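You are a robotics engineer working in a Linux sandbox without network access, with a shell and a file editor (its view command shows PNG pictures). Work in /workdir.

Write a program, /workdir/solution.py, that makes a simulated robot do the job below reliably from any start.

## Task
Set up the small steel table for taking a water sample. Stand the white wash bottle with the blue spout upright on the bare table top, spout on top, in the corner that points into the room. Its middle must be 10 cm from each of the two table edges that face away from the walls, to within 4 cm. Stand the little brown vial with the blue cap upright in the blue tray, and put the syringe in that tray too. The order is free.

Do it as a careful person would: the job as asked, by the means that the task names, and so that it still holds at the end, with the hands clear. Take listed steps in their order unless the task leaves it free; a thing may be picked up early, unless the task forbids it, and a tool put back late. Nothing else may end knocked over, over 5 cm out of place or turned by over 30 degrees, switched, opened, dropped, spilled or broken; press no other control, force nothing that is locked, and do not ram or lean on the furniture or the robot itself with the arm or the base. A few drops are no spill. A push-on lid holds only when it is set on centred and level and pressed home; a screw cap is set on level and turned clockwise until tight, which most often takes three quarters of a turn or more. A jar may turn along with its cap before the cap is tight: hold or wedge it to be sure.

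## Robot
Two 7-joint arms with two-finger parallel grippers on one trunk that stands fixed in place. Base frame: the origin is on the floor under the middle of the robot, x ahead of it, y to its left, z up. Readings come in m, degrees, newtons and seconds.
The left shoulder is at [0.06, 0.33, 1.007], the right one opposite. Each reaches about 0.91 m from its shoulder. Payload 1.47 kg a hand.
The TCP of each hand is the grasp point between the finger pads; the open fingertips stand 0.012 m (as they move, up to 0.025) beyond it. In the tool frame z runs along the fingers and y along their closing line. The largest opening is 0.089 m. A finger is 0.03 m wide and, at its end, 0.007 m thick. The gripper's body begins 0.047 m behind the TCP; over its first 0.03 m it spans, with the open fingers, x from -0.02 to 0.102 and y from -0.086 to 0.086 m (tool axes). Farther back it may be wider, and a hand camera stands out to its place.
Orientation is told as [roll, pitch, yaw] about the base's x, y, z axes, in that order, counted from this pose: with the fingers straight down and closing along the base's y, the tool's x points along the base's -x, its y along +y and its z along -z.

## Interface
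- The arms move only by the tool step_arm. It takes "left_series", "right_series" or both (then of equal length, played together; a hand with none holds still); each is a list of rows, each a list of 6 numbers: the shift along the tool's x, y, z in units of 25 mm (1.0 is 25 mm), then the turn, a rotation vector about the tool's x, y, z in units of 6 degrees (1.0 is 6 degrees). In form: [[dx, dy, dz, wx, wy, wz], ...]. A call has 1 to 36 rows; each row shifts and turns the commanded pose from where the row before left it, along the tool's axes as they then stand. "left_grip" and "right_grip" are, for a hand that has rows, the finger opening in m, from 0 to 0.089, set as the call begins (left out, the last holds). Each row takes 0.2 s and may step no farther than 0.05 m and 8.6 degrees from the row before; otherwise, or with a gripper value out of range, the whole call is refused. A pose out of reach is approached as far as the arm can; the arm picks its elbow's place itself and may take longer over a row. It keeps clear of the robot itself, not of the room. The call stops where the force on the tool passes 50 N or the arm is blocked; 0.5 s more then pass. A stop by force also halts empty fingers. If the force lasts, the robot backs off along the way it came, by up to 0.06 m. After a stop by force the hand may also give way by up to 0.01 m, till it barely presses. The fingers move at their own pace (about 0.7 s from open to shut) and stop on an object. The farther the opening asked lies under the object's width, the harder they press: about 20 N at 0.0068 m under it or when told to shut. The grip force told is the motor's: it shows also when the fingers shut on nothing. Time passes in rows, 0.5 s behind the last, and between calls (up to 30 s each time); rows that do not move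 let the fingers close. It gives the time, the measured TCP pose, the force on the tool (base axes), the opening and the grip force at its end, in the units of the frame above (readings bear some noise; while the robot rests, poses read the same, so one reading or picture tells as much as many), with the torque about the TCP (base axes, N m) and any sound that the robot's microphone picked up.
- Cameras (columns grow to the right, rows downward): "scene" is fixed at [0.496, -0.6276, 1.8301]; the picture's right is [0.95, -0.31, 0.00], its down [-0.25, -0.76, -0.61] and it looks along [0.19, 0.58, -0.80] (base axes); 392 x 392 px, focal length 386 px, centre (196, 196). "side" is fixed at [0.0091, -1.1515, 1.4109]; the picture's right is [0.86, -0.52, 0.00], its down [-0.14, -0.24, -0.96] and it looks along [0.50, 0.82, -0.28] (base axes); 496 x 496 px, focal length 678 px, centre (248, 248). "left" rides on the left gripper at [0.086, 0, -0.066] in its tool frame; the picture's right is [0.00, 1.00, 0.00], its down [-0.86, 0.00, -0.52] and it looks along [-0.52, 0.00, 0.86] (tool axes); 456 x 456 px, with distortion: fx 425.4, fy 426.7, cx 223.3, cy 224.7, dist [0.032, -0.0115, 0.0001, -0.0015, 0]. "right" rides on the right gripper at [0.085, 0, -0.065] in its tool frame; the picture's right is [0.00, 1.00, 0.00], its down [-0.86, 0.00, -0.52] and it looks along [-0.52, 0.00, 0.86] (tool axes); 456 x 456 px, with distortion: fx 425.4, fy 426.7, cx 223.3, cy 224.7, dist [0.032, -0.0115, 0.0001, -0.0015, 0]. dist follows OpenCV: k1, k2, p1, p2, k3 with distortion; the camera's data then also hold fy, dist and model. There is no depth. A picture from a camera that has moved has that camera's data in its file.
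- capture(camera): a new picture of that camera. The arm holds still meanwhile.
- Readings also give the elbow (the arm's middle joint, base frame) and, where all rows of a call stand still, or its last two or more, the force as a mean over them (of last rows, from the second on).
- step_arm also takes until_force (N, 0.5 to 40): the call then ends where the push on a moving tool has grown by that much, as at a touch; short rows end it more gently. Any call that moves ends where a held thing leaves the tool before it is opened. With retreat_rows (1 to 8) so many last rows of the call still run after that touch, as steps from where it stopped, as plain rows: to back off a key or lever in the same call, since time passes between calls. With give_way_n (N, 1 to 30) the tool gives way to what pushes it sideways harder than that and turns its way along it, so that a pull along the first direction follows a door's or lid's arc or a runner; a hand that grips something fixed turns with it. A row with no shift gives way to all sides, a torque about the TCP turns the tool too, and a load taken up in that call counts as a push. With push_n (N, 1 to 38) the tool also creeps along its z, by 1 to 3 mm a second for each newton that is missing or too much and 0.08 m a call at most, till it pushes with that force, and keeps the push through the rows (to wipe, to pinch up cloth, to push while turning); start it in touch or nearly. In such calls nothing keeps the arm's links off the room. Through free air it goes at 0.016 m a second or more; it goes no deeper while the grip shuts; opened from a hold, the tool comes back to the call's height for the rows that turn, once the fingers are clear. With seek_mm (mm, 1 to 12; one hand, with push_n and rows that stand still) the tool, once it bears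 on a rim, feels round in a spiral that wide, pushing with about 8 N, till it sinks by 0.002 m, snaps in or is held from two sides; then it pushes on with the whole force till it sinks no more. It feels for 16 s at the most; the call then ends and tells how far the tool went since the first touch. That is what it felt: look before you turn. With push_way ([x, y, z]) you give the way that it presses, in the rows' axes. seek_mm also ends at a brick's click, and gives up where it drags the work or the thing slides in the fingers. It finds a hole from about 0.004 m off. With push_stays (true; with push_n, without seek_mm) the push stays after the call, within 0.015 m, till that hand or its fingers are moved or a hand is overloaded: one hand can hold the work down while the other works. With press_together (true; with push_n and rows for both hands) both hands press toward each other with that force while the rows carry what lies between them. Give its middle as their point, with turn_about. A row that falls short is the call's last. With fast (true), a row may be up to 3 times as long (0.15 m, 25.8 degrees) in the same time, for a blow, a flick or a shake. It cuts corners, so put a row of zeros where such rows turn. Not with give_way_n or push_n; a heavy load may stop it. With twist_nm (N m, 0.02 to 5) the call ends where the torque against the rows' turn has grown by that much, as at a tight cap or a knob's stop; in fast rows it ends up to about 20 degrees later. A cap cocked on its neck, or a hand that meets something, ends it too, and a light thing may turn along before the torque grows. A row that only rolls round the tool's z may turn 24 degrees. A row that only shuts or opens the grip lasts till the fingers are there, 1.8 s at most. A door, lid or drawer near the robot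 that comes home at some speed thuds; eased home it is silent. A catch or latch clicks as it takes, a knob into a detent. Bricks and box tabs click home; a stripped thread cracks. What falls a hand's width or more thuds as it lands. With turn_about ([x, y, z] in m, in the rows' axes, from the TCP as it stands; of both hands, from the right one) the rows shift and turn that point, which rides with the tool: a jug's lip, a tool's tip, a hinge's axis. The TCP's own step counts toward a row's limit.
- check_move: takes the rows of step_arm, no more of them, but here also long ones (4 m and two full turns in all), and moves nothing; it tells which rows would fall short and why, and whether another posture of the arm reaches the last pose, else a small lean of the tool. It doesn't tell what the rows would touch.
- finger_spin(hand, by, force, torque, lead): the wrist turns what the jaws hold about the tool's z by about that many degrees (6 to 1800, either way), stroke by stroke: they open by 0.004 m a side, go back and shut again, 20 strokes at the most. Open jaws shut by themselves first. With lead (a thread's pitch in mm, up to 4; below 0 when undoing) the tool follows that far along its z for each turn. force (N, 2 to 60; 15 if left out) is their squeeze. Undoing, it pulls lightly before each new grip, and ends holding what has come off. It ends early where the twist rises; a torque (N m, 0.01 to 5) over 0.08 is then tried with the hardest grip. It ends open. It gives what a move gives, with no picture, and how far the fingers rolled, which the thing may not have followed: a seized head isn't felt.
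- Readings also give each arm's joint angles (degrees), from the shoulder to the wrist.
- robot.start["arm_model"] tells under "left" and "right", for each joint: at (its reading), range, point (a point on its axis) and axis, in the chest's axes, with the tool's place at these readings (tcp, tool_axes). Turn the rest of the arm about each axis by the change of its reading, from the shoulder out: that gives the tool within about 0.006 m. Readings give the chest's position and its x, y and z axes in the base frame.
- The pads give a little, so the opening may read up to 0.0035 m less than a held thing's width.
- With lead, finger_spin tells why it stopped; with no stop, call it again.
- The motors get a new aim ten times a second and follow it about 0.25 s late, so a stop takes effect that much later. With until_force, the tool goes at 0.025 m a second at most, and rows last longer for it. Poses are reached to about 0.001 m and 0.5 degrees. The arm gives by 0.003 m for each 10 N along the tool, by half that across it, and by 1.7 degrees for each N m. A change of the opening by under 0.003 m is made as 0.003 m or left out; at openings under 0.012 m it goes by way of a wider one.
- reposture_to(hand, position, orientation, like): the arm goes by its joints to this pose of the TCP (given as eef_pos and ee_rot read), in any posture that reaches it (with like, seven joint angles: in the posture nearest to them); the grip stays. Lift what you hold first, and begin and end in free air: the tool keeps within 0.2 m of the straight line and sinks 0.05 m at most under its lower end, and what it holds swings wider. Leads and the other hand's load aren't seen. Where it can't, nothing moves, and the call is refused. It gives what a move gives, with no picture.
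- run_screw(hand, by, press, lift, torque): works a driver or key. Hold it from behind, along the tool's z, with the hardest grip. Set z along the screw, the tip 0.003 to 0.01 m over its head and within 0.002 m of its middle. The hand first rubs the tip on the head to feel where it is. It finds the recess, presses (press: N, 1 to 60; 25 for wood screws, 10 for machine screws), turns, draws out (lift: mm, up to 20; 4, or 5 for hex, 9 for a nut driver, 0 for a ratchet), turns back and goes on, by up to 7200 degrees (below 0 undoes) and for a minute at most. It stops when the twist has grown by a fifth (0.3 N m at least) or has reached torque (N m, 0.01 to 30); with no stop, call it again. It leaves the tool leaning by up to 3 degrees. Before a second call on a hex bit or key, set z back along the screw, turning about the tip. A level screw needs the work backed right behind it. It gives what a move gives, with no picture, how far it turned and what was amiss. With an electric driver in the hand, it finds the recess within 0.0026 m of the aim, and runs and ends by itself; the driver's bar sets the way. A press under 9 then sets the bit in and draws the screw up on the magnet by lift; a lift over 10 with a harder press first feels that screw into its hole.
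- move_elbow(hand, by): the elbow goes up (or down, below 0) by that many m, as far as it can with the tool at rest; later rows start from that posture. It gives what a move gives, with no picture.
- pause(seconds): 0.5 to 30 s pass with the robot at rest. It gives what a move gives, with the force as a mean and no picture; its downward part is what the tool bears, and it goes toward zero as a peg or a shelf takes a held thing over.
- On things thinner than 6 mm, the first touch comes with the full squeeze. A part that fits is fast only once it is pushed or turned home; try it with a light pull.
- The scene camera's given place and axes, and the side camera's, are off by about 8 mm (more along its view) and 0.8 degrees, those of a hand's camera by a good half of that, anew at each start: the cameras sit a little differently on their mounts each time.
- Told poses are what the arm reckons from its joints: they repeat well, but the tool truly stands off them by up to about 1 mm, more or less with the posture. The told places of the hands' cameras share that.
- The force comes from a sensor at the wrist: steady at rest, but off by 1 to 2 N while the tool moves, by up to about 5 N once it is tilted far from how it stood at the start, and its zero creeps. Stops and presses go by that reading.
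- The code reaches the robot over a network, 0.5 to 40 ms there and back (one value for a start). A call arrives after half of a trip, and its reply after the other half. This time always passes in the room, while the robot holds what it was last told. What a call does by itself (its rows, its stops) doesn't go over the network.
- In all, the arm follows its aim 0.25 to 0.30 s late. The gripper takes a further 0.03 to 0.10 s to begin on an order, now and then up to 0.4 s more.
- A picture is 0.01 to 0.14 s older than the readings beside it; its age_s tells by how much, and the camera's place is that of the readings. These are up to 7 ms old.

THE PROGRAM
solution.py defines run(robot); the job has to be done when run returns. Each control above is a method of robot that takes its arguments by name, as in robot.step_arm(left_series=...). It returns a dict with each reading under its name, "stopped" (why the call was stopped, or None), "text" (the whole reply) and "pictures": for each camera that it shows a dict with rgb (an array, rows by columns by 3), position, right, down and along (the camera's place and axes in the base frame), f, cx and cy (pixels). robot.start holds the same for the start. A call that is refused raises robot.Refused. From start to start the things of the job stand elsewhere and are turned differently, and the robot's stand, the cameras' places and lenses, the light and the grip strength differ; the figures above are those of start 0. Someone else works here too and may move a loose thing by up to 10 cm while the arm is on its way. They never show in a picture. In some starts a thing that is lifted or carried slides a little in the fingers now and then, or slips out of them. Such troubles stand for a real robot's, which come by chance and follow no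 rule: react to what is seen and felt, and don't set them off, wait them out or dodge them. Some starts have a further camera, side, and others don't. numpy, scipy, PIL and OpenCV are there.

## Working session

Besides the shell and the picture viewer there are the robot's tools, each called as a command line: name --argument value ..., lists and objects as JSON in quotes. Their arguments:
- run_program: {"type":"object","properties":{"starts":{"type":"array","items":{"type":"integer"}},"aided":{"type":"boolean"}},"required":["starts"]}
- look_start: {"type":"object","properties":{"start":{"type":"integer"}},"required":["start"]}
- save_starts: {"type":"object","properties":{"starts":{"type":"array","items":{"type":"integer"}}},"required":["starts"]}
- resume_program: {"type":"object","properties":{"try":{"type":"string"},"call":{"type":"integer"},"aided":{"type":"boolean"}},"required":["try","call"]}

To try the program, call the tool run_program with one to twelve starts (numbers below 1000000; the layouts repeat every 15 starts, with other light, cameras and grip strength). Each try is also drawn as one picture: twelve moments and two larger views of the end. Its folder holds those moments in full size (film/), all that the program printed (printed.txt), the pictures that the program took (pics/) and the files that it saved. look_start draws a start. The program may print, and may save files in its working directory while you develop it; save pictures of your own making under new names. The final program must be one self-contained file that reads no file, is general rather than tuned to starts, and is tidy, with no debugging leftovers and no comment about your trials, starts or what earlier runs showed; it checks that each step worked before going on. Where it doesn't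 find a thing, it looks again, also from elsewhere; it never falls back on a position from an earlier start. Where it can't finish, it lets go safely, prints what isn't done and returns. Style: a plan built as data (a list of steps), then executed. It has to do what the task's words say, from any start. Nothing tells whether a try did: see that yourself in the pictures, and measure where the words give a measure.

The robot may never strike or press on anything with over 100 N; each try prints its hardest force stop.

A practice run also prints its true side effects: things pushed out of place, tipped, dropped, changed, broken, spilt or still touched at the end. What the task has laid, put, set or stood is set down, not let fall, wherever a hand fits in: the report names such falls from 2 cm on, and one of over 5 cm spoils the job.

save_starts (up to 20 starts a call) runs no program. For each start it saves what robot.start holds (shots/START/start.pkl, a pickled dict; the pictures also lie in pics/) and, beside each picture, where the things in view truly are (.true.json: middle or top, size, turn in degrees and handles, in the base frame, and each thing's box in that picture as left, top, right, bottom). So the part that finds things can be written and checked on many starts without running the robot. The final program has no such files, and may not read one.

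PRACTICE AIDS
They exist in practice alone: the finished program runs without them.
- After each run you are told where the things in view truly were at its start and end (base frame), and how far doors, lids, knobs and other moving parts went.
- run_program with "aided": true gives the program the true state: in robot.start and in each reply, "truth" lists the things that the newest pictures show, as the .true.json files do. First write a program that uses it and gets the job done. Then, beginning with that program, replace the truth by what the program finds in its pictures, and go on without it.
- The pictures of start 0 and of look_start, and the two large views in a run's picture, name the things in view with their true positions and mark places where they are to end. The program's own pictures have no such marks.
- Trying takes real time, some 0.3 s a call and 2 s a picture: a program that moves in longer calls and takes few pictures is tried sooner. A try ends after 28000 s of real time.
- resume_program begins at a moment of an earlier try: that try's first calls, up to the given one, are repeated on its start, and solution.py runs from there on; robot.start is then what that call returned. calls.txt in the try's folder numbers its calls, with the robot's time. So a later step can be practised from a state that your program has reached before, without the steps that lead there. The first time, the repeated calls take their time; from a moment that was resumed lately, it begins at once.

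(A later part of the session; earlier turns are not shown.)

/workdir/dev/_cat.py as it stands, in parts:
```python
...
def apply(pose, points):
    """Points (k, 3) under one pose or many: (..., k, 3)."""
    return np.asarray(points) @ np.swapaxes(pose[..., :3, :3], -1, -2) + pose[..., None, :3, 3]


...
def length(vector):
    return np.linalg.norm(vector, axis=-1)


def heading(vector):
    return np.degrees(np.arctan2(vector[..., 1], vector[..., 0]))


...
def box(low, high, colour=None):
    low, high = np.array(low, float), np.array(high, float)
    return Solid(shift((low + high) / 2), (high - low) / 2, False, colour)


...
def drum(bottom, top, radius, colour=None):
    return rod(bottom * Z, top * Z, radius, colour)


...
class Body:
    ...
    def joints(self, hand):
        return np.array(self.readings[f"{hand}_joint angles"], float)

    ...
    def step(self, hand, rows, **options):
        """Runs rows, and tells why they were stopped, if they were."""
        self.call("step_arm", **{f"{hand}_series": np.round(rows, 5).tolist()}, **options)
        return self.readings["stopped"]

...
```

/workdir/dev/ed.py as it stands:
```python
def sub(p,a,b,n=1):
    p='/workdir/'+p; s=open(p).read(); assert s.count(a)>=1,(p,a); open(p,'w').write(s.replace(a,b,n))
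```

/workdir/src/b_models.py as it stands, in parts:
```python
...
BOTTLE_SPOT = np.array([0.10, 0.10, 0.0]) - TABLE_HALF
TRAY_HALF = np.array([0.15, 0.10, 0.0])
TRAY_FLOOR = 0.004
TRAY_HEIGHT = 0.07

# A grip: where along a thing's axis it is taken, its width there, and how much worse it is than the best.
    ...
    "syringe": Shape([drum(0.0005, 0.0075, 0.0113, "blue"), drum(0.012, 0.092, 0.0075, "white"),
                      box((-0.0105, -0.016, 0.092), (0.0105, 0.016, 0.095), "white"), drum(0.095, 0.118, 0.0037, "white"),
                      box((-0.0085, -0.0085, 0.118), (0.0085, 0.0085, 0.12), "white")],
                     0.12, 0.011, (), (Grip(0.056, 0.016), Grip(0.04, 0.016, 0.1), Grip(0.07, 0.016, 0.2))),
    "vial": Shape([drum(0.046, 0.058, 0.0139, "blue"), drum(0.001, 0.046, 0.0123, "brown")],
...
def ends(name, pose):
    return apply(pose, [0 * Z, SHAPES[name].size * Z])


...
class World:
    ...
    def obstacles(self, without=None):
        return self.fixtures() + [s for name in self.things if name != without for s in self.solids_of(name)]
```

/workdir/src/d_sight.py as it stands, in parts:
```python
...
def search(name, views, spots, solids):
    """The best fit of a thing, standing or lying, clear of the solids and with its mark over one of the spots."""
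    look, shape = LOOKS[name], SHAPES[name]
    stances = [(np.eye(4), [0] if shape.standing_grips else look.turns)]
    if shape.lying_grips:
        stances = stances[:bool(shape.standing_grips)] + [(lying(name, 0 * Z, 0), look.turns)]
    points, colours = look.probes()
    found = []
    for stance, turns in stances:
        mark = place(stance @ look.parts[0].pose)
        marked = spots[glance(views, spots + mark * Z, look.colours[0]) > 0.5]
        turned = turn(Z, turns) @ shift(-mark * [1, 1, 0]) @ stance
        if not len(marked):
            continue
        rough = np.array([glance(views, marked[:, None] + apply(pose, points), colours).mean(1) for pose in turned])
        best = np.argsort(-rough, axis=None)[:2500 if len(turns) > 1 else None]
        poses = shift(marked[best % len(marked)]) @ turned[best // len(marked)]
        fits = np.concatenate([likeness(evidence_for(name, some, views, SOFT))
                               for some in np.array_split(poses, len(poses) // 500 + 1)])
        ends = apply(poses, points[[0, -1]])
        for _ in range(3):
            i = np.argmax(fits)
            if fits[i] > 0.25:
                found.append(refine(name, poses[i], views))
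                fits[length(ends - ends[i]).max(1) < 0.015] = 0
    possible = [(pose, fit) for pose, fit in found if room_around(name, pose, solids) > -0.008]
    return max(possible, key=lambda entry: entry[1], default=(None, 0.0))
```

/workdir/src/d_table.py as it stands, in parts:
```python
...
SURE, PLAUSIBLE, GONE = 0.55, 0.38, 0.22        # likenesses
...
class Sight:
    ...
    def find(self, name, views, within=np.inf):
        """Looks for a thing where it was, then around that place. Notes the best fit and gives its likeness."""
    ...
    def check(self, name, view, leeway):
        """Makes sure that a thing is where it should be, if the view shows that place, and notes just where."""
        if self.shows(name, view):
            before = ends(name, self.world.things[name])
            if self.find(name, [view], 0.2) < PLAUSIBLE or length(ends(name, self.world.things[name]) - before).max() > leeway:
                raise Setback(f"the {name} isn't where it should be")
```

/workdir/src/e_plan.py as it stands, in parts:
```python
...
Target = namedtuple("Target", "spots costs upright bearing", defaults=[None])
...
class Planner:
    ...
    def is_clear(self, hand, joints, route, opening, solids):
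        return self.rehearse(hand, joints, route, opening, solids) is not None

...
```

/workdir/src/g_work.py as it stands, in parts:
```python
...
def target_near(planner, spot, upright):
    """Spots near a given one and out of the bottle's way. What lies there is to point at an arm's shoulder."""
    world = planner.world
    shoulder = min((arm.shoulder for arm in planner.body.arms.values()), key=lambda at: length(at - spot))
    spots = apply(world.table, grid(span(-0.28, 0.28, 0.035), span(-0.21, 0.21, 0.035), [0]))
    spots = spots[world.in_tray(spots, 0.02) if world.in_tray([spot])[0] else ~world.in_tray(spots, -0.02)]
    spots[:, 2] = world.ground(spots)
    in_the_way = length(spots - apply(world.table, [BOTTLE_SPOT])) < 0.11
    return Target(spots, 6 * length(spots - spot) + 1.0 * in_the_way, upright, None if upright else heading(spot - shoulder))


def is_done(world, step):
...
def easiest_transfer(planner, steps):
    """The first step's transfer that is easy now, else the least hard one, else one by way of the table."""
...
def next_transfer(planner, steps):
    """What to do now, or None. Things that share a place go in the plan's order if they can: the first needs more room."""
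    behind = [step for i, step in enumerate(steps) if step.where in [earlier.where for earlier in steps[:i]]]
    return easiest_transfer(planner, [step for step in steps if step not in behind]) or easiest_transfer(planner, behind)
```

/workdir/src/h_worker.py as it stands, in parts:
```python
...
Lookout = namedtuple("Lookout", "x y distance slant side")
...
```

```bash
cd /workdir; cat src/e_plan.py
```

```text
# ------------------------------------------------------------------------------------------------
# Planning
# ------------------------------------------------------------------------------------------------

COMFORT = 0.025                             # more room than this earns nothing
HOVERS = ((0.30, 0.0), (0.38, 0.0), (0.30, 0.07), (0.30, 0.14), (0.48, 0.0))     # the empty hand's height, and way aside
TUCK = np.array([0, -25, 0, 10, 0, 15, 0])  # of the joints, to pass higher and closer to the trunk
CARRY_HEIGHTS = (0.025, 0.06, 0.1, 0.12, 0.16, 0.26)        # of the foot of a carried thing
ELBOWS = (0.0, 40.0, -40.0, 75.0, -75.0)
LOOK_BACK = 0.07                            # the hand looks at a thing from this far before its grasp

# grasp: the tool's pose in the thing's frame; opening: of the fingers on the way in and out.
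Hold = namedtuple("Hold", "hand name grasp width opening elbow")
Transfer = namedtuple("Transfer", "hold goal target cost")
# Spots on which a thing may be set down, what each costs, whether it is to stand there, or else which way it had best lie.
Target = namedtuple("Target", "spots costs upright bearing", defaults=[None])


def other_hand(hand):
    return HANDS[hand == "left"]


def crampedness(room):
    return 2.0 * np.clip(1 - room / COMFORT, 0, None) ** 2


def backed_off(tool, distance=LOOK_BACK):
    """The tool drawn back, half-way between straight up and along its fingers."""
    way = Z - tool[..., :3, 2]
    return shift(distance * way / length(way)[..., None]) @ tool


def stays_clear(room):
    """Whether a move keeps its margins, or at least gets no closer than it begins."""
    return room.min() >= min(room[0] - 0.001, 0)


class Planner:
    """Finds moves that are in reach and clear of everything.

    A route is a list of legs; a leg is a row of tool poses, or of postures for a move by the joints.
    """

    def __init__(self, body, world):
        self.body, self.world = body, world
        self.attempts = []          # (hand, tool pose) of the grasps tried so far

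    def room_to_other_arm(self, hand, centres, radii):
        other = other_hand(hand)
        links, link_radii = self.body.arms[other].link_balls(self.body.joints(other)[None])
        others = np.r_[links[0], apply(self.body.tool(other), [(0.02, 0, -0.04), (0.02, 0, -0.11), (0, 0, -0.2)])]
        gaps = cdist(centres.reshape(-1, 3), others) - np.r_[link_radii, 0.1, 0.1, 0.08] - 0.05
        return (gaps.min(1).reshape(centres.shape[:-1]) - radii).min(-1)

    def arm_room(self, hand, postures, solids):
        centres, radii = self.body.arms[hand].link_balls(postures)
        return np.minimum(clearance(centres, radii, solids), self.room_to_other_arm(hand, centres, radii))

    def hand_room(self, hand, tools, opening, solids):
        balls = hand_balls(opening)
        centres = apply(tools, balls[:, :3])
        return np.minimum(clearance(centres, balls[:, 3], solids),
                          self.room_to_other_arm(hand, centres[..., ::5, :], balls[::5, 3]))

    def rehearse(self, hand, joints, route, opening, solids, hold=None):
        """The posture in which a route ends, or None if it is out of reach or touches anything."""
        arm = self.body.arms[hand]
        postures = np.array(joints)[None]
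        for leg in route:
            more = leg if leg.ndim == 2 else arm.follow(postures[-1], leg)
            if more is None:
                return None
            postures = np.r_[postures, more]
        tools, surfaces = arm.frames(postures)[0], self.world.surfaces()
        rooms = [self.hand_room(hand, tools, opening, solids), self.hand_room(hand, tools, opening, surfaces) + 0.001,
                 self.arm_room(hand, postures, solids + surfaces)]
        if hold:
            rooms.append(room_around(hold.name, tools @ np.linalg.inv(hold.grasp), solids))
        return postures[-1] if all(map(stays_clear, rooms)) else None

    def is_clear(self, hand, joints, route, opening, solids):
        return self.rehearse(hand, joints, route, opening, solids) is not None

    # The empty hand

    def drawn_in(self, hand, tool, reach=WRIST_REACH):
        """The tool drawn towards the shoulder as far as the reach needs it."""
        arm = self.body.arms[hand]
        inward = turn(Z, heading(arm.shoulder - place(tool)))[:3, 0]
        options = shift(np.arange(0, 0.4, 0.005)[:, None] * inward) @ tool
        return options[np.argmax(arm.stretch(options) < reach)]

    def raised(self, hand, tool, height, aside):
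        """The tool lifted to a height and moved aside from the back wall."""
        lift = max(TABLE_HEIGHT + height - place(tool)[2], 0) * Z - aside * self.world.table[:3, 1]
        return self.drawn_in(hand, shift(lift) @ tool, WRIST_REACH - 0.012)

    def rises(self, hand, tool, joints, opening, solids):
        """Clear ways up from a pose to above everything on the table, as (path, last posture)."""
        for height, aside in HOVERS:
            path = line(tool, self.raised(hand, tool, height, aside))
            posture = self.rehearse(hand, joints, [path], opening, solids)
            if posture is not None:
                yield path, posture

    def ways_up(self, hand, opening, solids):
        """A few clear ways up from where the hand is: straight ones, or else by raising the arm at the shoulder."""
        joints = self.body.joints(hand)
        yield from islice(self.rises(hand, self.body.tool(hand), joints, opening, solids), 3)
        for angle in (15, 30):
            postures = joints - np.outer(span(0, angle, 2.5)[1:], np.eye(7)[1])
            if self.body.arms[hand].in_range(postures[-1]) and self.is_clear(hand, joints, [postures], opening, solids):
                yield postures, postures[-1]

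    def descents(self, hand, target, opening, solids, elbow):
        """Clear ways down to a pose from above everything on the table, as (first posture, path, last posture)."""
        arm = self.body.arms[hand]
        for (height, aside), from_below in product(HOVERS, (True, False)):
            above = self.raised(hand, target, height, aside)
            postures, (good,) = arm.solve((target if from_below else above)[None], elbow)
            if good and from_below:
                postures = arm.follow(postures[0], line(target, above))
            if good and postures is not None and is_untwisted(postures[-1]):
                last = self.rehearse(hand, postures[-1], [line(above, target)], opening, solids)
                if last is not None and is_untwisted(last) and self.arm_room(hand, postures[-1:], solids) > 0:
                    yield postures[-1], line(above, target), last

    def travel(self, hand, target, opening, solids, elbow=0.0):
        """A route up, across above everything on the table, and down to a pose; also its last posture."""
        arm, airspace = self.body.arms[hand], [AIRSPACE.at(self.world.table, 0.005)]
        for arrived, descent, end in self.descents(hand, target, opening, solids, elbow):
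            for rise, risen in self.ways_up(hand, opening, solids):
                for stops in ([risen, arrived], [risen, (risen + arrived) / 2 + TUCK, arrived]):
                    across = [np.linspace(a, b, int(np.abs(b - a).max() / 2.5) + 2)[1:] for a, b in zip(stops, stops[1:])]
                    if (stays_clear(self.hand_room(hand, arm.frames(np.concatenate(across))[0], opening, airspace))
                            and self.is_clear(hand, risen, across, opening, solids)):
                        return [rise, *across, descent], end
        raise NoWay(f"the {hand} hand has no clear way")

    def best_travel(self, hand, targets, costs, solids):
        """The route for the open hand to the cheapest of the targets that can be reached, or None."""
        arm = self.body.arms[hand]
        near = arm.stretch(targets) < WRIST_REACH - 0.01
        if near.any():
            targets, costs = targets[near], costs[near]
            postures, good = arm.solve(targets)
            room = np.minimum(self.arm_room(hand, postures, solids), self.hand_room(hand, targets, WIDE_OPEN, solids))
            costs = np.where(good & (room > 0), costs + arm.awkwardness(postures) + crampedness(room / 2), np.inf)
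            for i in np.argsort(costs)[:min(np.isfinite(costs).sum(), 10)]:
                with suppress(NoWay):
                    return self.travel(hand, targets[i], WIDE_OPEN, solids)[0]
        return None

    def rest_route(self, hand, solids):
        """A route to a pose high by the shoulder, away from the walls and from the other arm's work."""
        arm = self.body.arms[hand]
        bearing, out, up = grid(span(-90, 90, 10), (0.24, 0.3), (0.3, 0.38)).T
        targets = shift(arm.shoulder) @ turn(Z, bearing) @ shift(np.c_[out, 0 * out, up]) @ tool_turn(0, 10)
        other = self.body.arms[other_hand(hand)].shoulder
        lanes = np.concatenate([np.linspace(other, spot, 12) for spot in apply(self.world.table, POSTS * 0.7)])
        aside = cdist(place(targets)[:, :2], lanes[:, :2]).min(1)
        free = clearance(place(targets)[:, None], 0.2, self.world.fixtures()) + 0.2
        costs = -6 * np.minimum(aside, 0.35) - 12 * np.minimum(free, 0.2) + 0.3 * (bearing / 90) ** 2
        return self.best_travel(hand, targets, costs, solids)

    def view_route(self, hand, spot, distance, slant, side, solids):
        """A route to look at a spot, if possible so slanted from straight above and so far from the side."""
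        arm = self.body.arms[hand]
        swivel, tilt, far = grid(span(-45, 45, 15), span(21, 81, 10), distance * np.array([1, 1.15, 1.3, 1.6])).T
        tools = tool_turn(heading(spot - arm.shoulder) + swivel, tilt)
        targets = shift(spot) @ tools @ shift(-CAMERA_PLACE - far[:, None] * CAMERA_WAY)
        costs = ((tilt - 31 - slant) / 25) ** 2 + 3 * (far / distance - 1) + ((swivel - side) / 40) ** 2
        return self.best_travel(hand, targets, costs, solids)

    # Taking and setting down

    def grasps(self, name):
        """Ways to take a thing, as (tool poses, width, opening, costs) for each of its grips."""
        shape, pose = SHAPES[name], self.world.things[name]
        ground = self.world.ground([middle(name, pose)])[0]
        if is_upright(pose):
            around, tilt = grid(np.arange(0, 360, 15), span(-30, 80, 10)).T
            grips, costs = shape.standing_grips, ((tilt - 35) / 60) ** 2
        else:
            roll, pitch, flip = grid(span(-24, 24, 8), span(-60, 60, 10), (0, 1)).T
            around = heading(-pose[2, :3]) + roll + 180 * flip
            tilt = (90 + pitch) * (1 - 2 * flip)
            grips, costs = shape.lying_grips, (pitch / 50) ** 2 + (roll / 14) ** 2
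        for grip, (slack, tight) in product(grips, ((0.03, 0.0), (0.018, 0.4))):
            opening = min(grip.width + slack, WIDE_OPEN)
            if tight and opening > WIDE_OPEN - 0.003:
                continue
            tools = pose @ shift(grip.along * Z) @ tool_turn(around, tilt) @ shift(-0.007 * Z)
            # The fingers are drawn back till they clear the ground; their pads must still pass the axis.
            balls = np.concatenate([finger_balls(opening), finger_balls(grip.width)])
            lowest = (apply(tools, balls[:, :3])[..., 2] - balls[:, 3]).min(1)
            back = np.maximum(ground + 0.002 - lowest, 0) / np.maximum(-tools[:, 2, 2], 0.1)
            tools = tools @ shift(-back[:, None] * Z)
            sine, cosine = np.abs(np.sin(np.radians(tilt))), np.abs(np.cos(np.radians(tilt)))
            good = (fingertip(grip.width) - 0.007 - back) * sine + 0.012 * cosine > 0.003
            yield tools[good], grip.width, opening, costs[good] + grip.cost + tight

    def appraise(self, hand, tools, opening, solids):
        """The costs of hand poses at a thing, endless where they can't be taken or left, and the elbows."""
        arm = self.body.arms[hand]
        costs, elbows = np.full(len(tools), np.inf), np.zeros(len(tools))
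        both = np.stack([tools, backed_off(tools)])
        keep = np.flatnonzero((arm.stretch(both).max(0) < WRIST_REACH - 0.003) & (tools[:, 2, 2] < 0.05))
        if len(keep):
            room = self.hand_room(hand, both[:, keep], opening, solids).min(0)
            clear = (room > 0) & (self.hand_room(hand, tools[keep], opening, self.world.surfaces()) > 0)
            keep, room = keep[clear], room[clear]
        for elbow in ELBOWS:
            if not len(keep):
                break
            postures, good = arm.solve(tools[keep], elbow)
            links = self.arm_room(hand, postures, solids + self.world.surfaces())
            cost = arm.awkwardness(postures) + crampedness(np.minimum(room, links)) + (elbow / 90) ** 2
            better = good & (links > 0) & (cost < np.minimum(costs[keep], 8))
            costs[keep[better]], elbows[keep[better]] = cost[better], elbow
            if elbow == 0:
                hemmed_in = good & (links < COMFORT)
                keep, room = keep[hemmed_in], room[hemmed_in]
        return costs, elbows

    def room_to_enter(self, hand, name, tools, opening):
        """The room between the open hand and the thing itself, on the way in to these grasps."""
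        way_in = np.stack([backed_off(tools, back) for back in (0, 0.02, 0.045)])
        return self.hand_room(hand, way_in, opening, self.world.solids_of(name, 0.003)).min(0)

    def mistrust(self, hand, tools):
        """A cost for grasps like those that were tried at the same place before, and so must have gone wrong."""
        return sum(1.0 * (length(place(tools - tried)) < 0.03) * (tools[:, :3, 2] @ tried[:3, 2] > 0.95)
                   for used, tried in self.attempts if used == hand)

    def holds(self, name, hand):
        """Workable holds on a thing, as (cost, hold), the cheapest first."""
        others, itself = self.world.obstacles(without=name), self.world.solids_of(name, 0.003)
        inverse = np.linalg.inv(self.world.things[name])
        found = []
        for tools, width, opening, costs in self.grasps(name):
            keep = self.room_to_enter(hand, name, tools, opening) > 0
            tools, costs = tools[keep], costs[keep]
            palm_room = clearance(apply(tools, HAND_BALLS[:, :3]), HAND_BALLS[:, 3], itself)
            more, elbows = self.appraise(hand, tools, opening, others)
            costs = costs + more + crampedness(2 * palm_room) + self.mistrust(hand, tools)
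            found += [(cost, Hold(hand, name, inverse @ tool, width, opening, elbow))
                      for cost, tool, elbow in zip(costs, tools, elbows) if np.isfinite(cost)]
        return sorted(found, key=lambda entry: entry[0])

    def goals(self, hold, target):
        """Workable poses in which to set a held thing down, as (cost, pose), the cheapest first."""
        name, arm = hold.name, self.body.arms[hold.hand]
        solids = self.world.obstacles(without=name)
        index, yaw = grid(range(len(target.spots)), np.arange(0, 360, 15)).T
        spots, costs = target.spots[index.astype(int)], target.costs[index.astype(int)]
        if target.bearing is not None:
            costs = costs + 4 * np.sin(np.radians(yaw - target.bearing)) ** 2
        if target.upright:
            poses = standing(spots, yaw)
        else:
            now = self.world.things[name]
            poses = lying(name, spots, yaw) @ turn(Z, -heading(-now[2, :3]))
        tools = poses @ hold.grasp
        # The likeliest poses, with room around them and the fingers pointing away, are examined closely.
        outward = turn(Z, heading(place(tools) - arm.shoulder))
        guess = costs + 8 * (tools[:, :3, 2] * outward[:, :3, 1]).sum(-1) ** 2
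        guess += crampedness(clearance(spots[:, None] + 0.04 * Z, 0.05, solids) / 2)
        guess -= 0.3 * (tools[:, :3, 0] * outward[:, :3, 0]).sum(-1)
        keep = np.flatnonzero(arm.stretch(tools) < WRIST_REACH - 0.003)
        keep = keep[np.argsort(guess[keep])[:300]]
        room = room_around(name, poses[keep], solids)
        keep, room = keep[room > 0.004], room[room > 0.004]
        costs = costs[keep] + crampedness(room) + self.appraise(hold.hand, tools[keep], hold.opening, solids)[0]
        return [(costs[i], poses[keep[i]]) for i in np.argsort(costs) if np.isfinite(costs[i])]

    def spare_goals(self, transfer):
        yield from (goal for _, goal in self.goals(transfer.hold, transfer.target)[:36:3])

    def lifted(self, hold, tools, height):
        """The tools raised or lowered till the foot of the held thing is at a height over the table."""
        balls = SHAPES[hold.name].balls
        foot = apply(tools @ np.linalg.inv(hold.grasp), balls[:, :3])[..., 2].min(-1)
        return shift((TABLE_HEIGHT + height - foot)[..., None] * Z) @ tools

    def keeps_over_table(self, name, poses):
        local = apply(np.linalg.inv(self.world.table), middle(name, poses))
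        edge = (TABLE_HALF[:2] - np.abs(local[:, :2])).min(1)
        return edge.min() > min(edge[0], edge[-1], 0.06) - 0.005

    def crossings(self, hold, start, end):
        """Level paths on which the held thing and the hand pass everything, low and direct ones first."""
        solids = self.world.obstacles(without=hold.name)
        ends = np.stack([start, end]) @ np.linalg.inv(hold.grasp)
        across = turn(Z, heading(place(end) - place(start)))[:3, 1]
        detours = [(0.5, 0.0)] + [(part, side * out) for out in (0.05, 0.1, 0.16) for side in (1, -1)
                                  for part in (0.5, 0.2, 0.8)]
        for wanted, height in product((0.01, 0.0), CARRY_HEIGHTS):
            first, last = self.lifted(hold, np.stack([start, end]), height)
            if place(last)[2] < place(end)[2] + 0.005:
                continue
            found = 0
            for part, out in detours:
                via = shift(out * across) @ blend(first, last, part)
                path = self.lifted(hold, np.concatenate([line(first, via), line(via, last)]), height)
                poses = path @ np.linalg.inv(hold.grasp)
                room = room_around(hold.name, poses, solids)
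                if (self.keeps_over_table(hold.name, poses) and room.min() >= min(wanted, room[0], room[-1])
                        and stays_clear(self.hand_room(hold.hand, path, hold.width, solids))):
                    yield first, path
                    found += 1
                    if found == 2:
                        break

    def carry(self, hold, start, joints, goal):
        """A route that lifts the held thing, takes it across and lowers it where the hand can leave it; or None."""
        hand, solids, end = hold.hand, self.world.obstacles(without=hold.name), goal @ hold.grasp
        for first, path in islice(self.crossings(hold, start, end), 8):
            route = [line(start, first), path, line(path[-1], end)]
            posture = self.rehearse(hand, joints, route, hold.width, solids, hold)
            if posture is not None:
                posture = self.rehearse(hand, posture, [line(end, backed_off(end))], hold.opening, solids)
                leaves = posture is not None and any(self.rises(hand, backed_off(end), posture, hold.opening, solids))
                return route if leaves else None
        return None

    def grasp_and_carry(self, hold, start, joints, goals):
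        """From a pose before a thing: the first of the goals that it can be carried to, and the route."""
        grasp = self.world.things[hold.name] @ hold.grasp
        joints = self.rehearse(hold.hand, joints, [line(start, grasp)], hold.opening,
                               self.world.obstacles(without=hold.name))
        if joints is not None and self.room_to_enter(hold.hand, hold.name, grasp, hold.opening) > 0:
            for goal in goals:
                route = self.carry(hold, grasp, joints, goal)
                if route:
                    return goal, route
        raise NoWay(f"the {hold.name} can't be taken and carried like that")

    def options(self, name, target):
        """Pairs of a hold and a goal that are each workable in themselves, as transfers."""
        for hand in HANDS:
            # Holds that differ only by a turn about a standing thing's axis share their goals.
            kinds = {}
            for cost, hold in self.holds(name, hand):
                lean = hold.grasp[2] if target.upright else hold.grasp[:3, :3]
                kinds.setdefault((lean.round(2) + 0.0).tobytes(), []).append((cost, hold))
            for alike in list(kinds.values())[:40]:
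                like = alike[0][1]
                goals = self.goals(like, target)
                for (cost, hold), (goal_cost, goal) in product(alike[:3], goals[:1] + goals[5:30:12]):
                    goal = goal @ turn(Z, heading(like.grasp[:3, 1]) - heading(hold.grasp[:3, 1]))
                    yield Transfer(hold, goal, target, cost + goal_cost)

    def transfer(self, name, target, most_cost=np.inf):
        """The best way to take a thing and set it down on the target that passes its rehearsal, or None."""
        options = sorted((one for one in self.options(name, target) if one.cost < most_cost), key=lambda one: one.cost)
        hopeless, rehearsals = [], 0
        for option in options:
            hold = option.hold
            if any(hold is other for other in hopeless):
                continue
            before, joints = backed_off(self.world.things[name] @ hold.grasp), None
            with suppress(NoWay):
                _, joints = self.travel(hold.hand, before, hold.opening, self.world.obstacles(), hold.elbow)
                self.grasp_and_carry(hold, before, joints, [option.goal])
                return option
            if joints is None or rehearsals > 12:
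                hopeless.append(hold)
            rehearsals += 1
            if rehearsals > 60:
                break
        return None
```

```bash
cd /workdir; cat src/h_worker.py; cat dev/logtail.py
```

```text
# ------------------------------------------------------------------------------------------------
# Doing the job
# ------------------------------------------------------------------------------------------------

PLAN = [Step("syringe", "tray", False, "the syringe isn't in the tray"),
        Step("vial", "tray", True, "the vial doesn't stand in the tray"),
        Step("bottle", "corner", True, "the wash bottle doesn't stand in the free corner")]

# A spot on the table to look at: from how far, how slanted from straight above, and from how far aside.
Lookout = namedtuple("Lookout", "x y distance slant side")
SURVEY = [Lookout(x, y, 0.48, slant, 0) for x in (-0.17, 0.17) for y, slant in ((-0.12, 0), (0.14, 0), (0.02, 25))]
SECOND_SURVEY = [Lookout(x, y, 0.42, 10, side) for x, side in ((-0.22, -30), (0.0, 30), (0.22, 30)) for y in (-0.17, 0.19)]

MOST_ROUNDS = 20
CARRY_PACE = 0.015          # m a row
SQUEEZE = 0.004             # the fingers go only so far under a thing's width, so they can't flick it away
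HELD, TOUCHED = 2.0, 0.6    # grip forces, N
BORNE = 2.5                 # N by which the table pushes up on a thing that has slid down onto it


class Worker:
    """Carries the plan out, step by step, and checks each one."""

    def __init__(self, robot):
        self.body, self.world = Body(robot), World()
        self.planner, self.sight = Planner(self.body, self.world), Sight(self.body, self.world)
        self.resting = set()
        self.slipped = set()        # things that left the fingers by themselves, and are to be set down anew

    # Looking around

    def find_table(self):
        """A first fix on the table. If the first pictures don't give it, the hands turn their cameras."""
        pictures = self.body.robot.start["pictures"]
        views = [View(picture) for camera, picture in pictures.items() if camera != "side"]
        for _ in range(4):
            if self.sight.find_table(views):
                return
            for hand, roll in zip(HANDS, (-40, 40)):
                tool = self.body.tool(hand)
                self.body.follow(hand, line(tool, tool @ turn(Z, roll)), until_force=8.0)
            views += [View(self.body.picture(camera)) for camera in pictures]
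        raise NoWay("the table wasn't found")

    def keep_out(self):
        """What the hands avoid while it isn't sure where the things are."""
        return self.world.obstacles() + [AIRSPACE.at(self.world.table, 0.0)]

    def rest(self, *hands):
        """Takes hands out of the way, and opens them."""
        for hand in hands:
            if hand not in self.resting:
                route = self.planner.rest_route(hand, self.world.obstacles())
                if route:
                    self.body.move(hand, route)
                    self.body.grip(hand, WIDE_OPEN)
                    self.resting.add(hand)

    def look_from(self, lookouts):
        """Views from the lookouts, each by the nearest hand that gets there."""
        views = []
        for lookout in lookouts:
            spot = apply(self.world.table, [(lookout.x, lookout.y, 0)])[0]
            for hand in sorted(HANDS, key=lambda hand: length(self.body.arms[hand].shoulder - spot)):
                self.rest(other_hand(hand))
                route = self.planner.view_route(hand, spot, *lookout[2:], self.keep_out())
                if route:
                    self.resting.discard(hand)
                    self.body.move(hand, route)
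                    views.append(self.sight.view(hand))
                    break
        return views

    def survey(self):
        """Finds all the things anew. What stays in doubt is looked for again from elsewhere, then given up."""
        self.rest(*HANDS)
        views = self.look_from(SURVEY)
        self.sight.calibrate(views)
        fits = {name: self.sight.find(name, views) for name in SHAPES}
        for name in SHAPES:
            if PLAUSIBLE <= fits[name] < SURE:
                x, y, _ = apply(np.linalg.inv(self.world.table), [middle(name, self.world.things[name])])[0]
                views += self.look_from([Lookout(x, y, 0.38, 20, side) for side in (-30, 30)])
                fits[name] = self.sight.find(name, views)
        if min(fits.values()) < PLAUSIBLE:
            views += self.look_from(SECOND_SURVEY)
            for name in SHAPES:
                if fits[name] < PLAUSIBLE and self.sight.find(name, views) < PLAUSIBLE:
                    self.world.things.pop(name, None)
        self.rest(*HANDS)

    # Moving a thing

    def look_at(self, transfer, leeway):
        """Checks on the thing that is to be taken, and adapts the transfer if it is turned otherwise than thought."""
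        hold, things = transfer.hold, self.world.things
        before, view = things[hold.name], self.sight.view(hold.hand)
        self.sight.check(hold.name, view, leeway)
        self.sight.check_others(hold.name, view)
        spin = turn(Z, heading((np.linalg.inv(before) @ things[hold.name])[:3, 0]))
        return transfer._replace(hold=hold._replace(grasp=spin.T @ hold.grasp), goal=transfer.goal @ spin)

    def approach(self, transfer):
        """Brings the open hand before the thing, looking on the way."""
        hold = transfer.hold
        before = backed_off(self.world.things[hold.name] @ hold.grasp)
        route, _ = self.planner.travel(hold.hand, before, hold.opening, self.world.obstacles(), hold.elbow)
        self.resting.discard(hold.hand)
        self.body.grip(hold.hand, hold.opening)
        self.body.move(hold.hand, route[:-1])
        if not self.planner.is_clear(hold.hand, self.body.joints(hold.hand), route[-1:], hold.opening, self.world.obstacles()):
            raise NoWay(f"the {hold.hand} arm came out in a posture that leaves no way down")
        for descent in pieces_of(route[-1]):
            transfer = self.look_at(transfer, 0.015)
            self.body.move(hold.hand, [descent], 0.03)
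        return self.look_at(transfer, 0.012)

    def take(self, transfer):
        """Closes the fingers on the thing. Gives its goal, and the route to it."""
        body, hold = self.body, transfer.hold
        hand, name = hold.hand, hold.name
        grasp = self.world.things[name] @ hold.grasp
        body.move(hand, [line(body.tool(hand), backed_off(grasp, 0.055))], 0.02)
        goals = chain([transfer.goal], self.planner.spare_goals(transfer))
        goal, route = self.planner.grasp_and_carry(hold, body.tool(hand), body.joints(hand), goals)
        for stop in (backed_off(grasp, 0.03), grasp):
            body.move(hand, [line(body.tool(hand), stop)], 0.005, until_force=6.0)
            self.sight.check(name, self.sight.view(hand), 0.012)
        body.grip(hand, hold.width - SQUEEZE)
        if not self.has(hold):
            raise Setback(f"the fingers didn't close on the {name}")
        return goal, route

    def has(self, hold):
        body = self.body
        return abs(body.opening(hold.hand) - hold.width) < 0.005 and body.squeeze(hold.hand) > HELD

    def carry(self, hold, legs):
        """Moves the held thing piece by piece, and feels after each that it is there and hangs free."""
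        body, hand = self.body, hold.hand
        keeps_level = body.tool(hand)[2, :3] @ legs[-1][-1, 2, :3] > 0.99      # else the force's zero shifts
        hanging = body.support(hand)
        for piece in chain(*map(pieces_of, legs)):
            body.move(hand, [piece], CARRY_PACE)
            if not self.has(hold):
                raise Slip(f"the {hold.name} slipped out")
            if keeps_level and body.support(hand) > hanging + BORNE:
                raise Slip(f"the {hold.name} slid down in the fingers")
            hanging = min(hanging, body.support(hand))

    def feel_down(self, hand, end):
        """Lowers the hand till what it holds touches; tells how far above the expected pose that was."""
        for _ in range(2):
            self.body.follow(hand, line(self.body.tool(hand), shift(-0.008 * Z) @ end), 0.0015, until_force=3.0)
            early = place(self.body.tool(hand) - end)[2]
            if early < 0.004:
                break
        return early

    def set_down(self, hold, end):
        """Lowers the thing onto its place. It may have slid in the fingers, so the last part is felt."""
        tool, slide = self.body.tool(hold.hand), SHAPES[hold.name].slide
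        if self.world.in_tray([place(end)])[0]:
            self.world.things[hold.name] = tool @ np.linalg.inv(hold.grasp)
            self.sight.check_others(hold.name, self.sight.view(hold.hand))
        if place(tool - end)[2] > slide + 0.005:
            self.body.move(hold.hand, [line(tool, shift(slide * Z) @ end)], 0.005, until_force=6.0)
        if self.feel_down(hold.hand, end) > slide - 0.002 or not self.has(hold):
            raise Setback(f"the {hold.name} didn't come down as it should")

    def deliver(self, hold, route):
        """Carries the thing and sets it down. If that fails, it is put back; if it slides, it is lowered at once."""
        body, hand = self.body, hold.hand
        start = body.tool(hand)
        try:
            self.carry(hold, route[:2])
            self.set_down(hold, route[2][-1])
        except Setback as trouble:
            self.slipped.add(hold.name)
            if self.has(hold) and not isinstance(trouble, Slip):
                way = np.concatenate([route[0][-1:], *route[1:]])
                with suppress(Setback):
                    self.carry(hold, [way[np.argmin(length(place(way - body.tool(hand))))::-1]])
            if body.squeeze(hand) > TOUCHED:
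                self.feel_down(hand, shift(place(start - body.tool(hand)) * Z) @ body.tool(hand))
            raise
        self.slipped.discard(hold.name)

    def let_go(self, hold):
        tool = self.body.tool(hold.hand)
        self.body.grip(hold.hand, hold.opening)
        self.body.move(hold.hand, [line(tool, self.planner.drawn_in(hold.hand, backed_off(tool)))], 0.015)

    def move_thing(self, transfer):
        name, hand = transfer.hold.name, transfer.hold.hand
        transfer = self.approach(transfer)
        try:
            goal, route = self.take(transfer)
            self.deliver(transfer.hold, route)
            self.world.things[name] = goal
        finally:
            self.let_go(transfer.hold)
        self.sight.check(name, self.sight.view(hand), 0.025)
        self.rest(hand)

    # The whole job

    def open_steps(self, plan):
        """The steps that are left and whose things have been found."""
        things = self.world.things
        return [step for step in plan if (step.name in self.slipped or not is_done(self.world, step))
                and step.name in things and (step.where != "tray" or "tray" in things)]

    def work(self, plan):
        """Does the steps one by one. After a setback, and when all seems done, the whole table is looked over."""
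        self.find_table()
        surveyed = trusted = False
        for _ in range(MOST_ROUNDS):
            try:
                if not trusted:
                    self.survey()
                    surveyed = trusted = True
                transfer = next_transfer(self.planner, self.open_steps(plan))
                if transfer is None and surveyed:
                    return
                surveyed, trusted = False, False
                if transfer:
                    attempt = transfer.hold.hand, self.world.things[transfer.hold.name] @ transfer.hold.grasp
                    self.planner.attempts.append(attempt)
                    self.move_thing(transfer)
                    trusted = True
            except (Setback, NoWay) as trouble:
                print(f"Trying anew: {trouble}.")
        self.rest(*HANDS)


def run(robot):
    worker = Worker(robot)
    try:
        worker.work(PLAN)
    except (Setback, NoWay) as trouble:
        print(f"Stopped: {trouble}.")
    left = [step.undone for step in PLAN if not is_done(worker.world, step)]
    print("Not done: " + "; ".join(left) + "." if left else "The table is set up.")

# ---- dev logging
import pickle as _pk, traceback as _tb, time as _tm, sys as _sys
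_out=open('debug.txt','w')
def _log(*a): print(*a,file=_out,flush=True)
_NAMES={'wash bottle':'bottle','sample vial':'vial','filter syringe':'syringe','blue parts tray':'tray','safety glasses':'glasses'}
_W=[]
class _Spy:
    def __init__(s,r): s.r=r; s.start=r.start; s.Refused=r.Refused; s.log=[('start',None,r.start)]; s.n=0; s.state=r.start; s.last={}; s.snaps={}
    def __getattr__(s,name):
        def f(**kw):
            s.n+=1
            if _W: s.snaps[s.n]=dict(table=_W[0].world.table,things=dict(_W[0].world.things),mounts=dict(_W[0].sight.mounts),attempts=list(_W[0].planner.attempts))
            out=getattr(s.r,name)(**kw)
            if name=='capture':
                out=dict(out); out['state']={k:v for k,v in s.state.items() if k not in('pictures','truth','text','arm_model')}; out['call']=s.n
                s.log.append((name,kw,out)); _log(f'    #{s.n} capture',kw['camera'])
                for t in out.get('truth',[]):
                    n=_NAMES.get(t['name'])
                    if not n: continue
                    key=(np.round(t.get('centre',t.get('top')),3).tolist(),t.get('yaw'),t.get('tilt'))
                    if n and s.last.get(n)!=key: _log('         truth',n,*key); s.last[n]=key
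            else:
                s.state=out
                h=kw.get('hand') or ('left' if 'left_series' in kw else 'right')
                s.log.append((name,{k:v for k,v in kw.items()},{k:v for k,v in out.items() if k not in ('pictures',)}))
                if 'leant' in out['text']: _log('  !! LEANT',s.n); print('LEANT',end=' ')
                if name=='step_arm' and (h+'_grip' in kw or 'until_force' in kw or out[h+'_finger_force']>0.6) or out['stopped']:
                    _log(f"    #{s.n} t{out['time']} {h} {({k:v for k,v in kw.items() if 'series' not in k and k not in ('like','position','orientation')})} z {out[h+'_eef_pos'][2]} w {out[h+'_gripper_width']} g {out[h+'_finger_force']} F {out[h+'_wrist_force']} {(out['stopped'] or '')[:90]} {out.get('sound','')}")
            return out
        return f
def _wrap(cls,name,before=None,after=None):
    old=getattr(cls,name)
    def new(self,*a,**k):
        if before: before(self,*a,**k)
        try: r=old(self,*a,**k)
        except (Setback,NoWay) as e: _log('  !!',name,e); raise
        if after: after(self,r,*a,**k)
        return r
    setattr(cls,name,new)
def _found(self,r,name,views,*a):
    p=self.world.things.get(name)
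    _log(f'      find {name} {len(views)}v {r:.2f}',*(() if p is None else (middle(name,p).round(3),'up' if is_upright(p) else 'lying',round(heading(p[:3,0 if is_upright(p) else 2])))))
def _moving(self,t):
    h=t.hold; g=self.world.things[h.name]@h.grasp
    _log(f'TRANSFER {h.name} {h.hand} cost {t.cost:.1f} tilt {np.degrees(np.arccos(-g[2,2])):.0f} at {h.grasp[2,3]:.3f} op {h.opening:.3f} el {h.elbow} to',middle(h.name,t.goal).round(3))
    print(h.name[0]+h.hand[0],end=' ')
_wrap(Sight,'find',None,_found); _wrap(Worker,'move_thing',_moving); _wrap(Worker,'survey',lambda s:_log('SURVEY'))
_wrap(Sight,'calibrate',None,lambda s,r,v:_log('  table',place(s.world.table).round(4),heading(s.world.table[:3,0]).round(2),len(v),'views',*[(place(m)*1000).round(1) for m in s.mounts.values()]))
_wrap(Worker,'feel_down',None,lambda s,r,*a:_log(f'   touch {r*1000:.1f} mm'))
_wrap(Worker,'rest',None,lambda s,r,*h:[_log('  !! no rest',x) for x in h if x not in s.resting]); _wrap(Worker,'work',lambda s,p:_W.append(s))
_run=run
def run(robot):
    spy=_Spy(robot); t=_tm.time()
    try: _run(spy)
    except Exception as e: _tb.print_exc(file=_out); _out.flush(); print('CRASH',repr(e)[:150])
    finally: _pk.dump(spy.log,open('log.pkl','wb')); _pk.dump(spy.snaps,open('snaps.pkl','wb'))
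    print('real',round(_tm.time()-t))
```

```bash
cd /workdir; cp -r src /tmp/src_backup_w6; awk 'length>120{print FILENAME":"FNR": "length}' src/*.py; cat src/*.py > /tmp/all.py; python3 -m pyflakes /tmp/all.py 2>&1 | head; python3 - <<'E'
import re,ast
s=open('/tmp/all.py').read()
t=ast.parse(s)
names=set()
for n in ast.walk(t):
    if isinstance(n,(ast.FunctionDef,ast.ClassDef)): names.add(n.name)
    if isinstance(n,ast.Name) and isinstance(n.ctx,ast.Store): names.add(n.id)
    if isinstance(n,ast.Attribute) and isinstance(n.ctx,ast.Store): names.add(n.attr)
    if isinstance(n,ast.alias): names.add(n.name)
    if isinstance(n,ast.arg): names.add(n.arg)
for n in sorted(names):
    if len(re.findall(r'\b'+re.escape(n)+r'\b',s))<2: print('unused',n)
# unused locals
for f in ast.walk(t):
    if isinstance(f,ast.FunctionDef):
        st={n.id for n in ast.walk(f) if isinstance(n,ast.Name) and isinstance(n.ctx,ast.Store)}|{a.arg for a in f.args.args}
        ld={n.id for n in ast.walk(f) if isinstance(n,ast.Name) and isinstance(n.ctx,ast.Load)}
        u=st-ld-{'_','self'}
        if u: print(f.name,u)
E
cat dev/ed.py; cat dev/lg.sh
```

```text
src/b_models.py:72: 122
src/d_table.py:175: 127
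src/e_plan.py:6: 121
src/e_plan.py:15: 123
src/e_plan.py:134: 122
src/g_work.py:27: 125
src/g_work.py:80: 123
src/g_work.py:82: 121
src/h_worker.py:12: 123
src/h_worker.py:111: 127
python3.13: No module named pyflakes
unused TRAY_HEIGHT
unused numpy
crossings {'ends'}
def sub(p,a,b,n=1):
    p='/workdir/'+p; s=open(p).read(); assert s.count(a)>=1,(p,a); open(p,'w').write(s.replace(a,b,n))
#!/bin/bash
# lg.sh RUN [from] [to] : compact debug log
grep -v -E "'(left|right)_grip': 0.089|^    #[0-9]+ capture" /workdir/runs/$1/debug.txt | sed -e 's/stopped in row/STOP/; s/the force on the tool changed by as much.*/touch/; s/the commanded pose.*//; s/(left hand)//; s/(right hand)//; s/^ *//' | cut -c1-170 | sed -n "${2:-1},${3:-999}p"
```

```bash
cd /workdir; python3 - <<'E'
import sys; sys.path.insert(0,'dev')
from ed import sub
sub('src/b_models.py','TRAY_FLOOR = 0.004\nTRAY_HEIGHT = 0.07\n','TRAY_FLOOR = 0.004\n')
sub('src/b_models.py','''                      box((-0.0105, -0.016, 0.092), (0.0105, 0.016, 0.095), "white"), drum(0.095, 0.118, 0.0037, "white"),
''','''                      box((-0.0105, -0.016, 0.092), (0.0105, 0.016, 0.095), "white"),
                      drum(0.095, 0.118, 0.0037, "white"),
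''')
sub('src/d_table.py','''            if self.find(name, [view], 0.2) < PLAUSIBLE or length(ends(name, self.world.things[name]) - before).max() > leeway:
''','''            fit = self.find(name, [view], 0.2)
            if fit < PLAUSIBLE or length(ends(name, self.world.things[name]) - before).max() > leeway:
''')
sub('src/e_plan.py','''HOVERS = ((0.30, 0.0), (0.38, 0.0), (0.30, 0.07), (0.30, 0.14), (0.48, 0.0))     # the empty hand's height, and way aside
''','''HOVERS = ((0.30, 0.0), (0.38, 0.0), (0.30, 0.07), (0.30, 0.14), (0.48, 0.0))    # the empty hand's height and way aside
''')
sub('src/e_plan.py','''# Spots on which a thing may be set down, what each costs, whether it is to stand there, or else which way it had best lie.
''','''# Spots to set a thing down on, what each costs, whether it is to stand there, or else which way it had best lie.
''')
sub('src/e_plan.py','''                    across = [np.linspace(a, b, int(np.abs(b - a).max() / 2.5) + 2)[1:] for a, b in zip(stops, stops[1:])]
''','''                    across = [np.linspace(a, b, int(np.abs(b - a).max() / 2.5) + 2)[1:]
                              for a, b in zip(stops, stops[1:])]
''')
sub('src/e_plan.py','''        ends = np.stack([start, end]) @ np.linalg.inv(hold.grasp)
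        across''','''        across''')
sub('src/g_work.py','''    in_the_way = length(spots - apply(world.table, [BOTTLE_SPOT])) < 0.11
    return Target(spots, 6 * length(spots - spot) + 1.0 * in_the_way, upright, None if upright else heading(spot - shoulder))
''','''    in_the_way = length(spots - apply(world.table, [BOTTLE_SPOT])) < 0.11
    costs = 6 * length(spots - spot) + 1.0 * in_the_way
    return Target(spots, costs, upright, None if upright else heading(spot - shoulder))
''')
sub('src/g_work.py','''    """What to do now, or None. Things that share a place go in the plan's order if they can: the first needs more room."""
    behind = [step for i, step in enumerate(steps) if step.where in [earlier.where for earlier in steps[:i]]]
    return easiest_transfer(planner, [step for step in steps if step not in behind]) or easiest_transfer(planner, behind)
''','''    """What to do now, or None. Things that share a place keep the plan's order if they can: the first needs room."""
    behind = [step for i, step in enumerate(steps) if step.where in [earlier.where for earlier in steps[:i]]]
    ahead = [step for step in steps if step not in behind]
    return easiest_transfer(planner, ahead) or easiest_transfer(planner, behind)
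''')
sub('src/h_worker.py','''SECOND_SURVEY = [Lookout(x, y, 0.42, 10, side) for x, side in ((-0.22, -30), (0.0, 30), (0.22, 30)) for y in (-0.17, 0.19)]
''','''SECOND_SURVEY = [Lookout(x, y, 0.42, 10, side)
                 for x, side in ((-0.22, -30), (0.0, 30), (0.22, 30)) for y in (-0.17, 0.19)]
''')
sub('src/h_worker.py','''        if not self.planner.is_clear(hold.hand, self.body.joints(hold.hand), route[-1:], hold.opening, self.world.obstacles()):
''','''        joints = self.body.joints(hold.hand)
        if not self.planner.is_clear(hold.hand, joints, route[-1:], hold.opening, self.world.obstacles()):
''')
sub('src/d_sight.py','''        ends = apply(poses, points[[0, -1]])
''','''        tips = apply(poses, points[[0, -1]])
''')
sub('src/d_sight.py','fits[length(ends - ends[i]).max(1) < 0.015] = 0','fits[length(tips - tips[i]).max(1) < 0.015] = 0')
E
awk 'length>120{print FILENAME":"FNR": "length}' src/*.py; dev/build.sh dev
```

```text
(no output)
```

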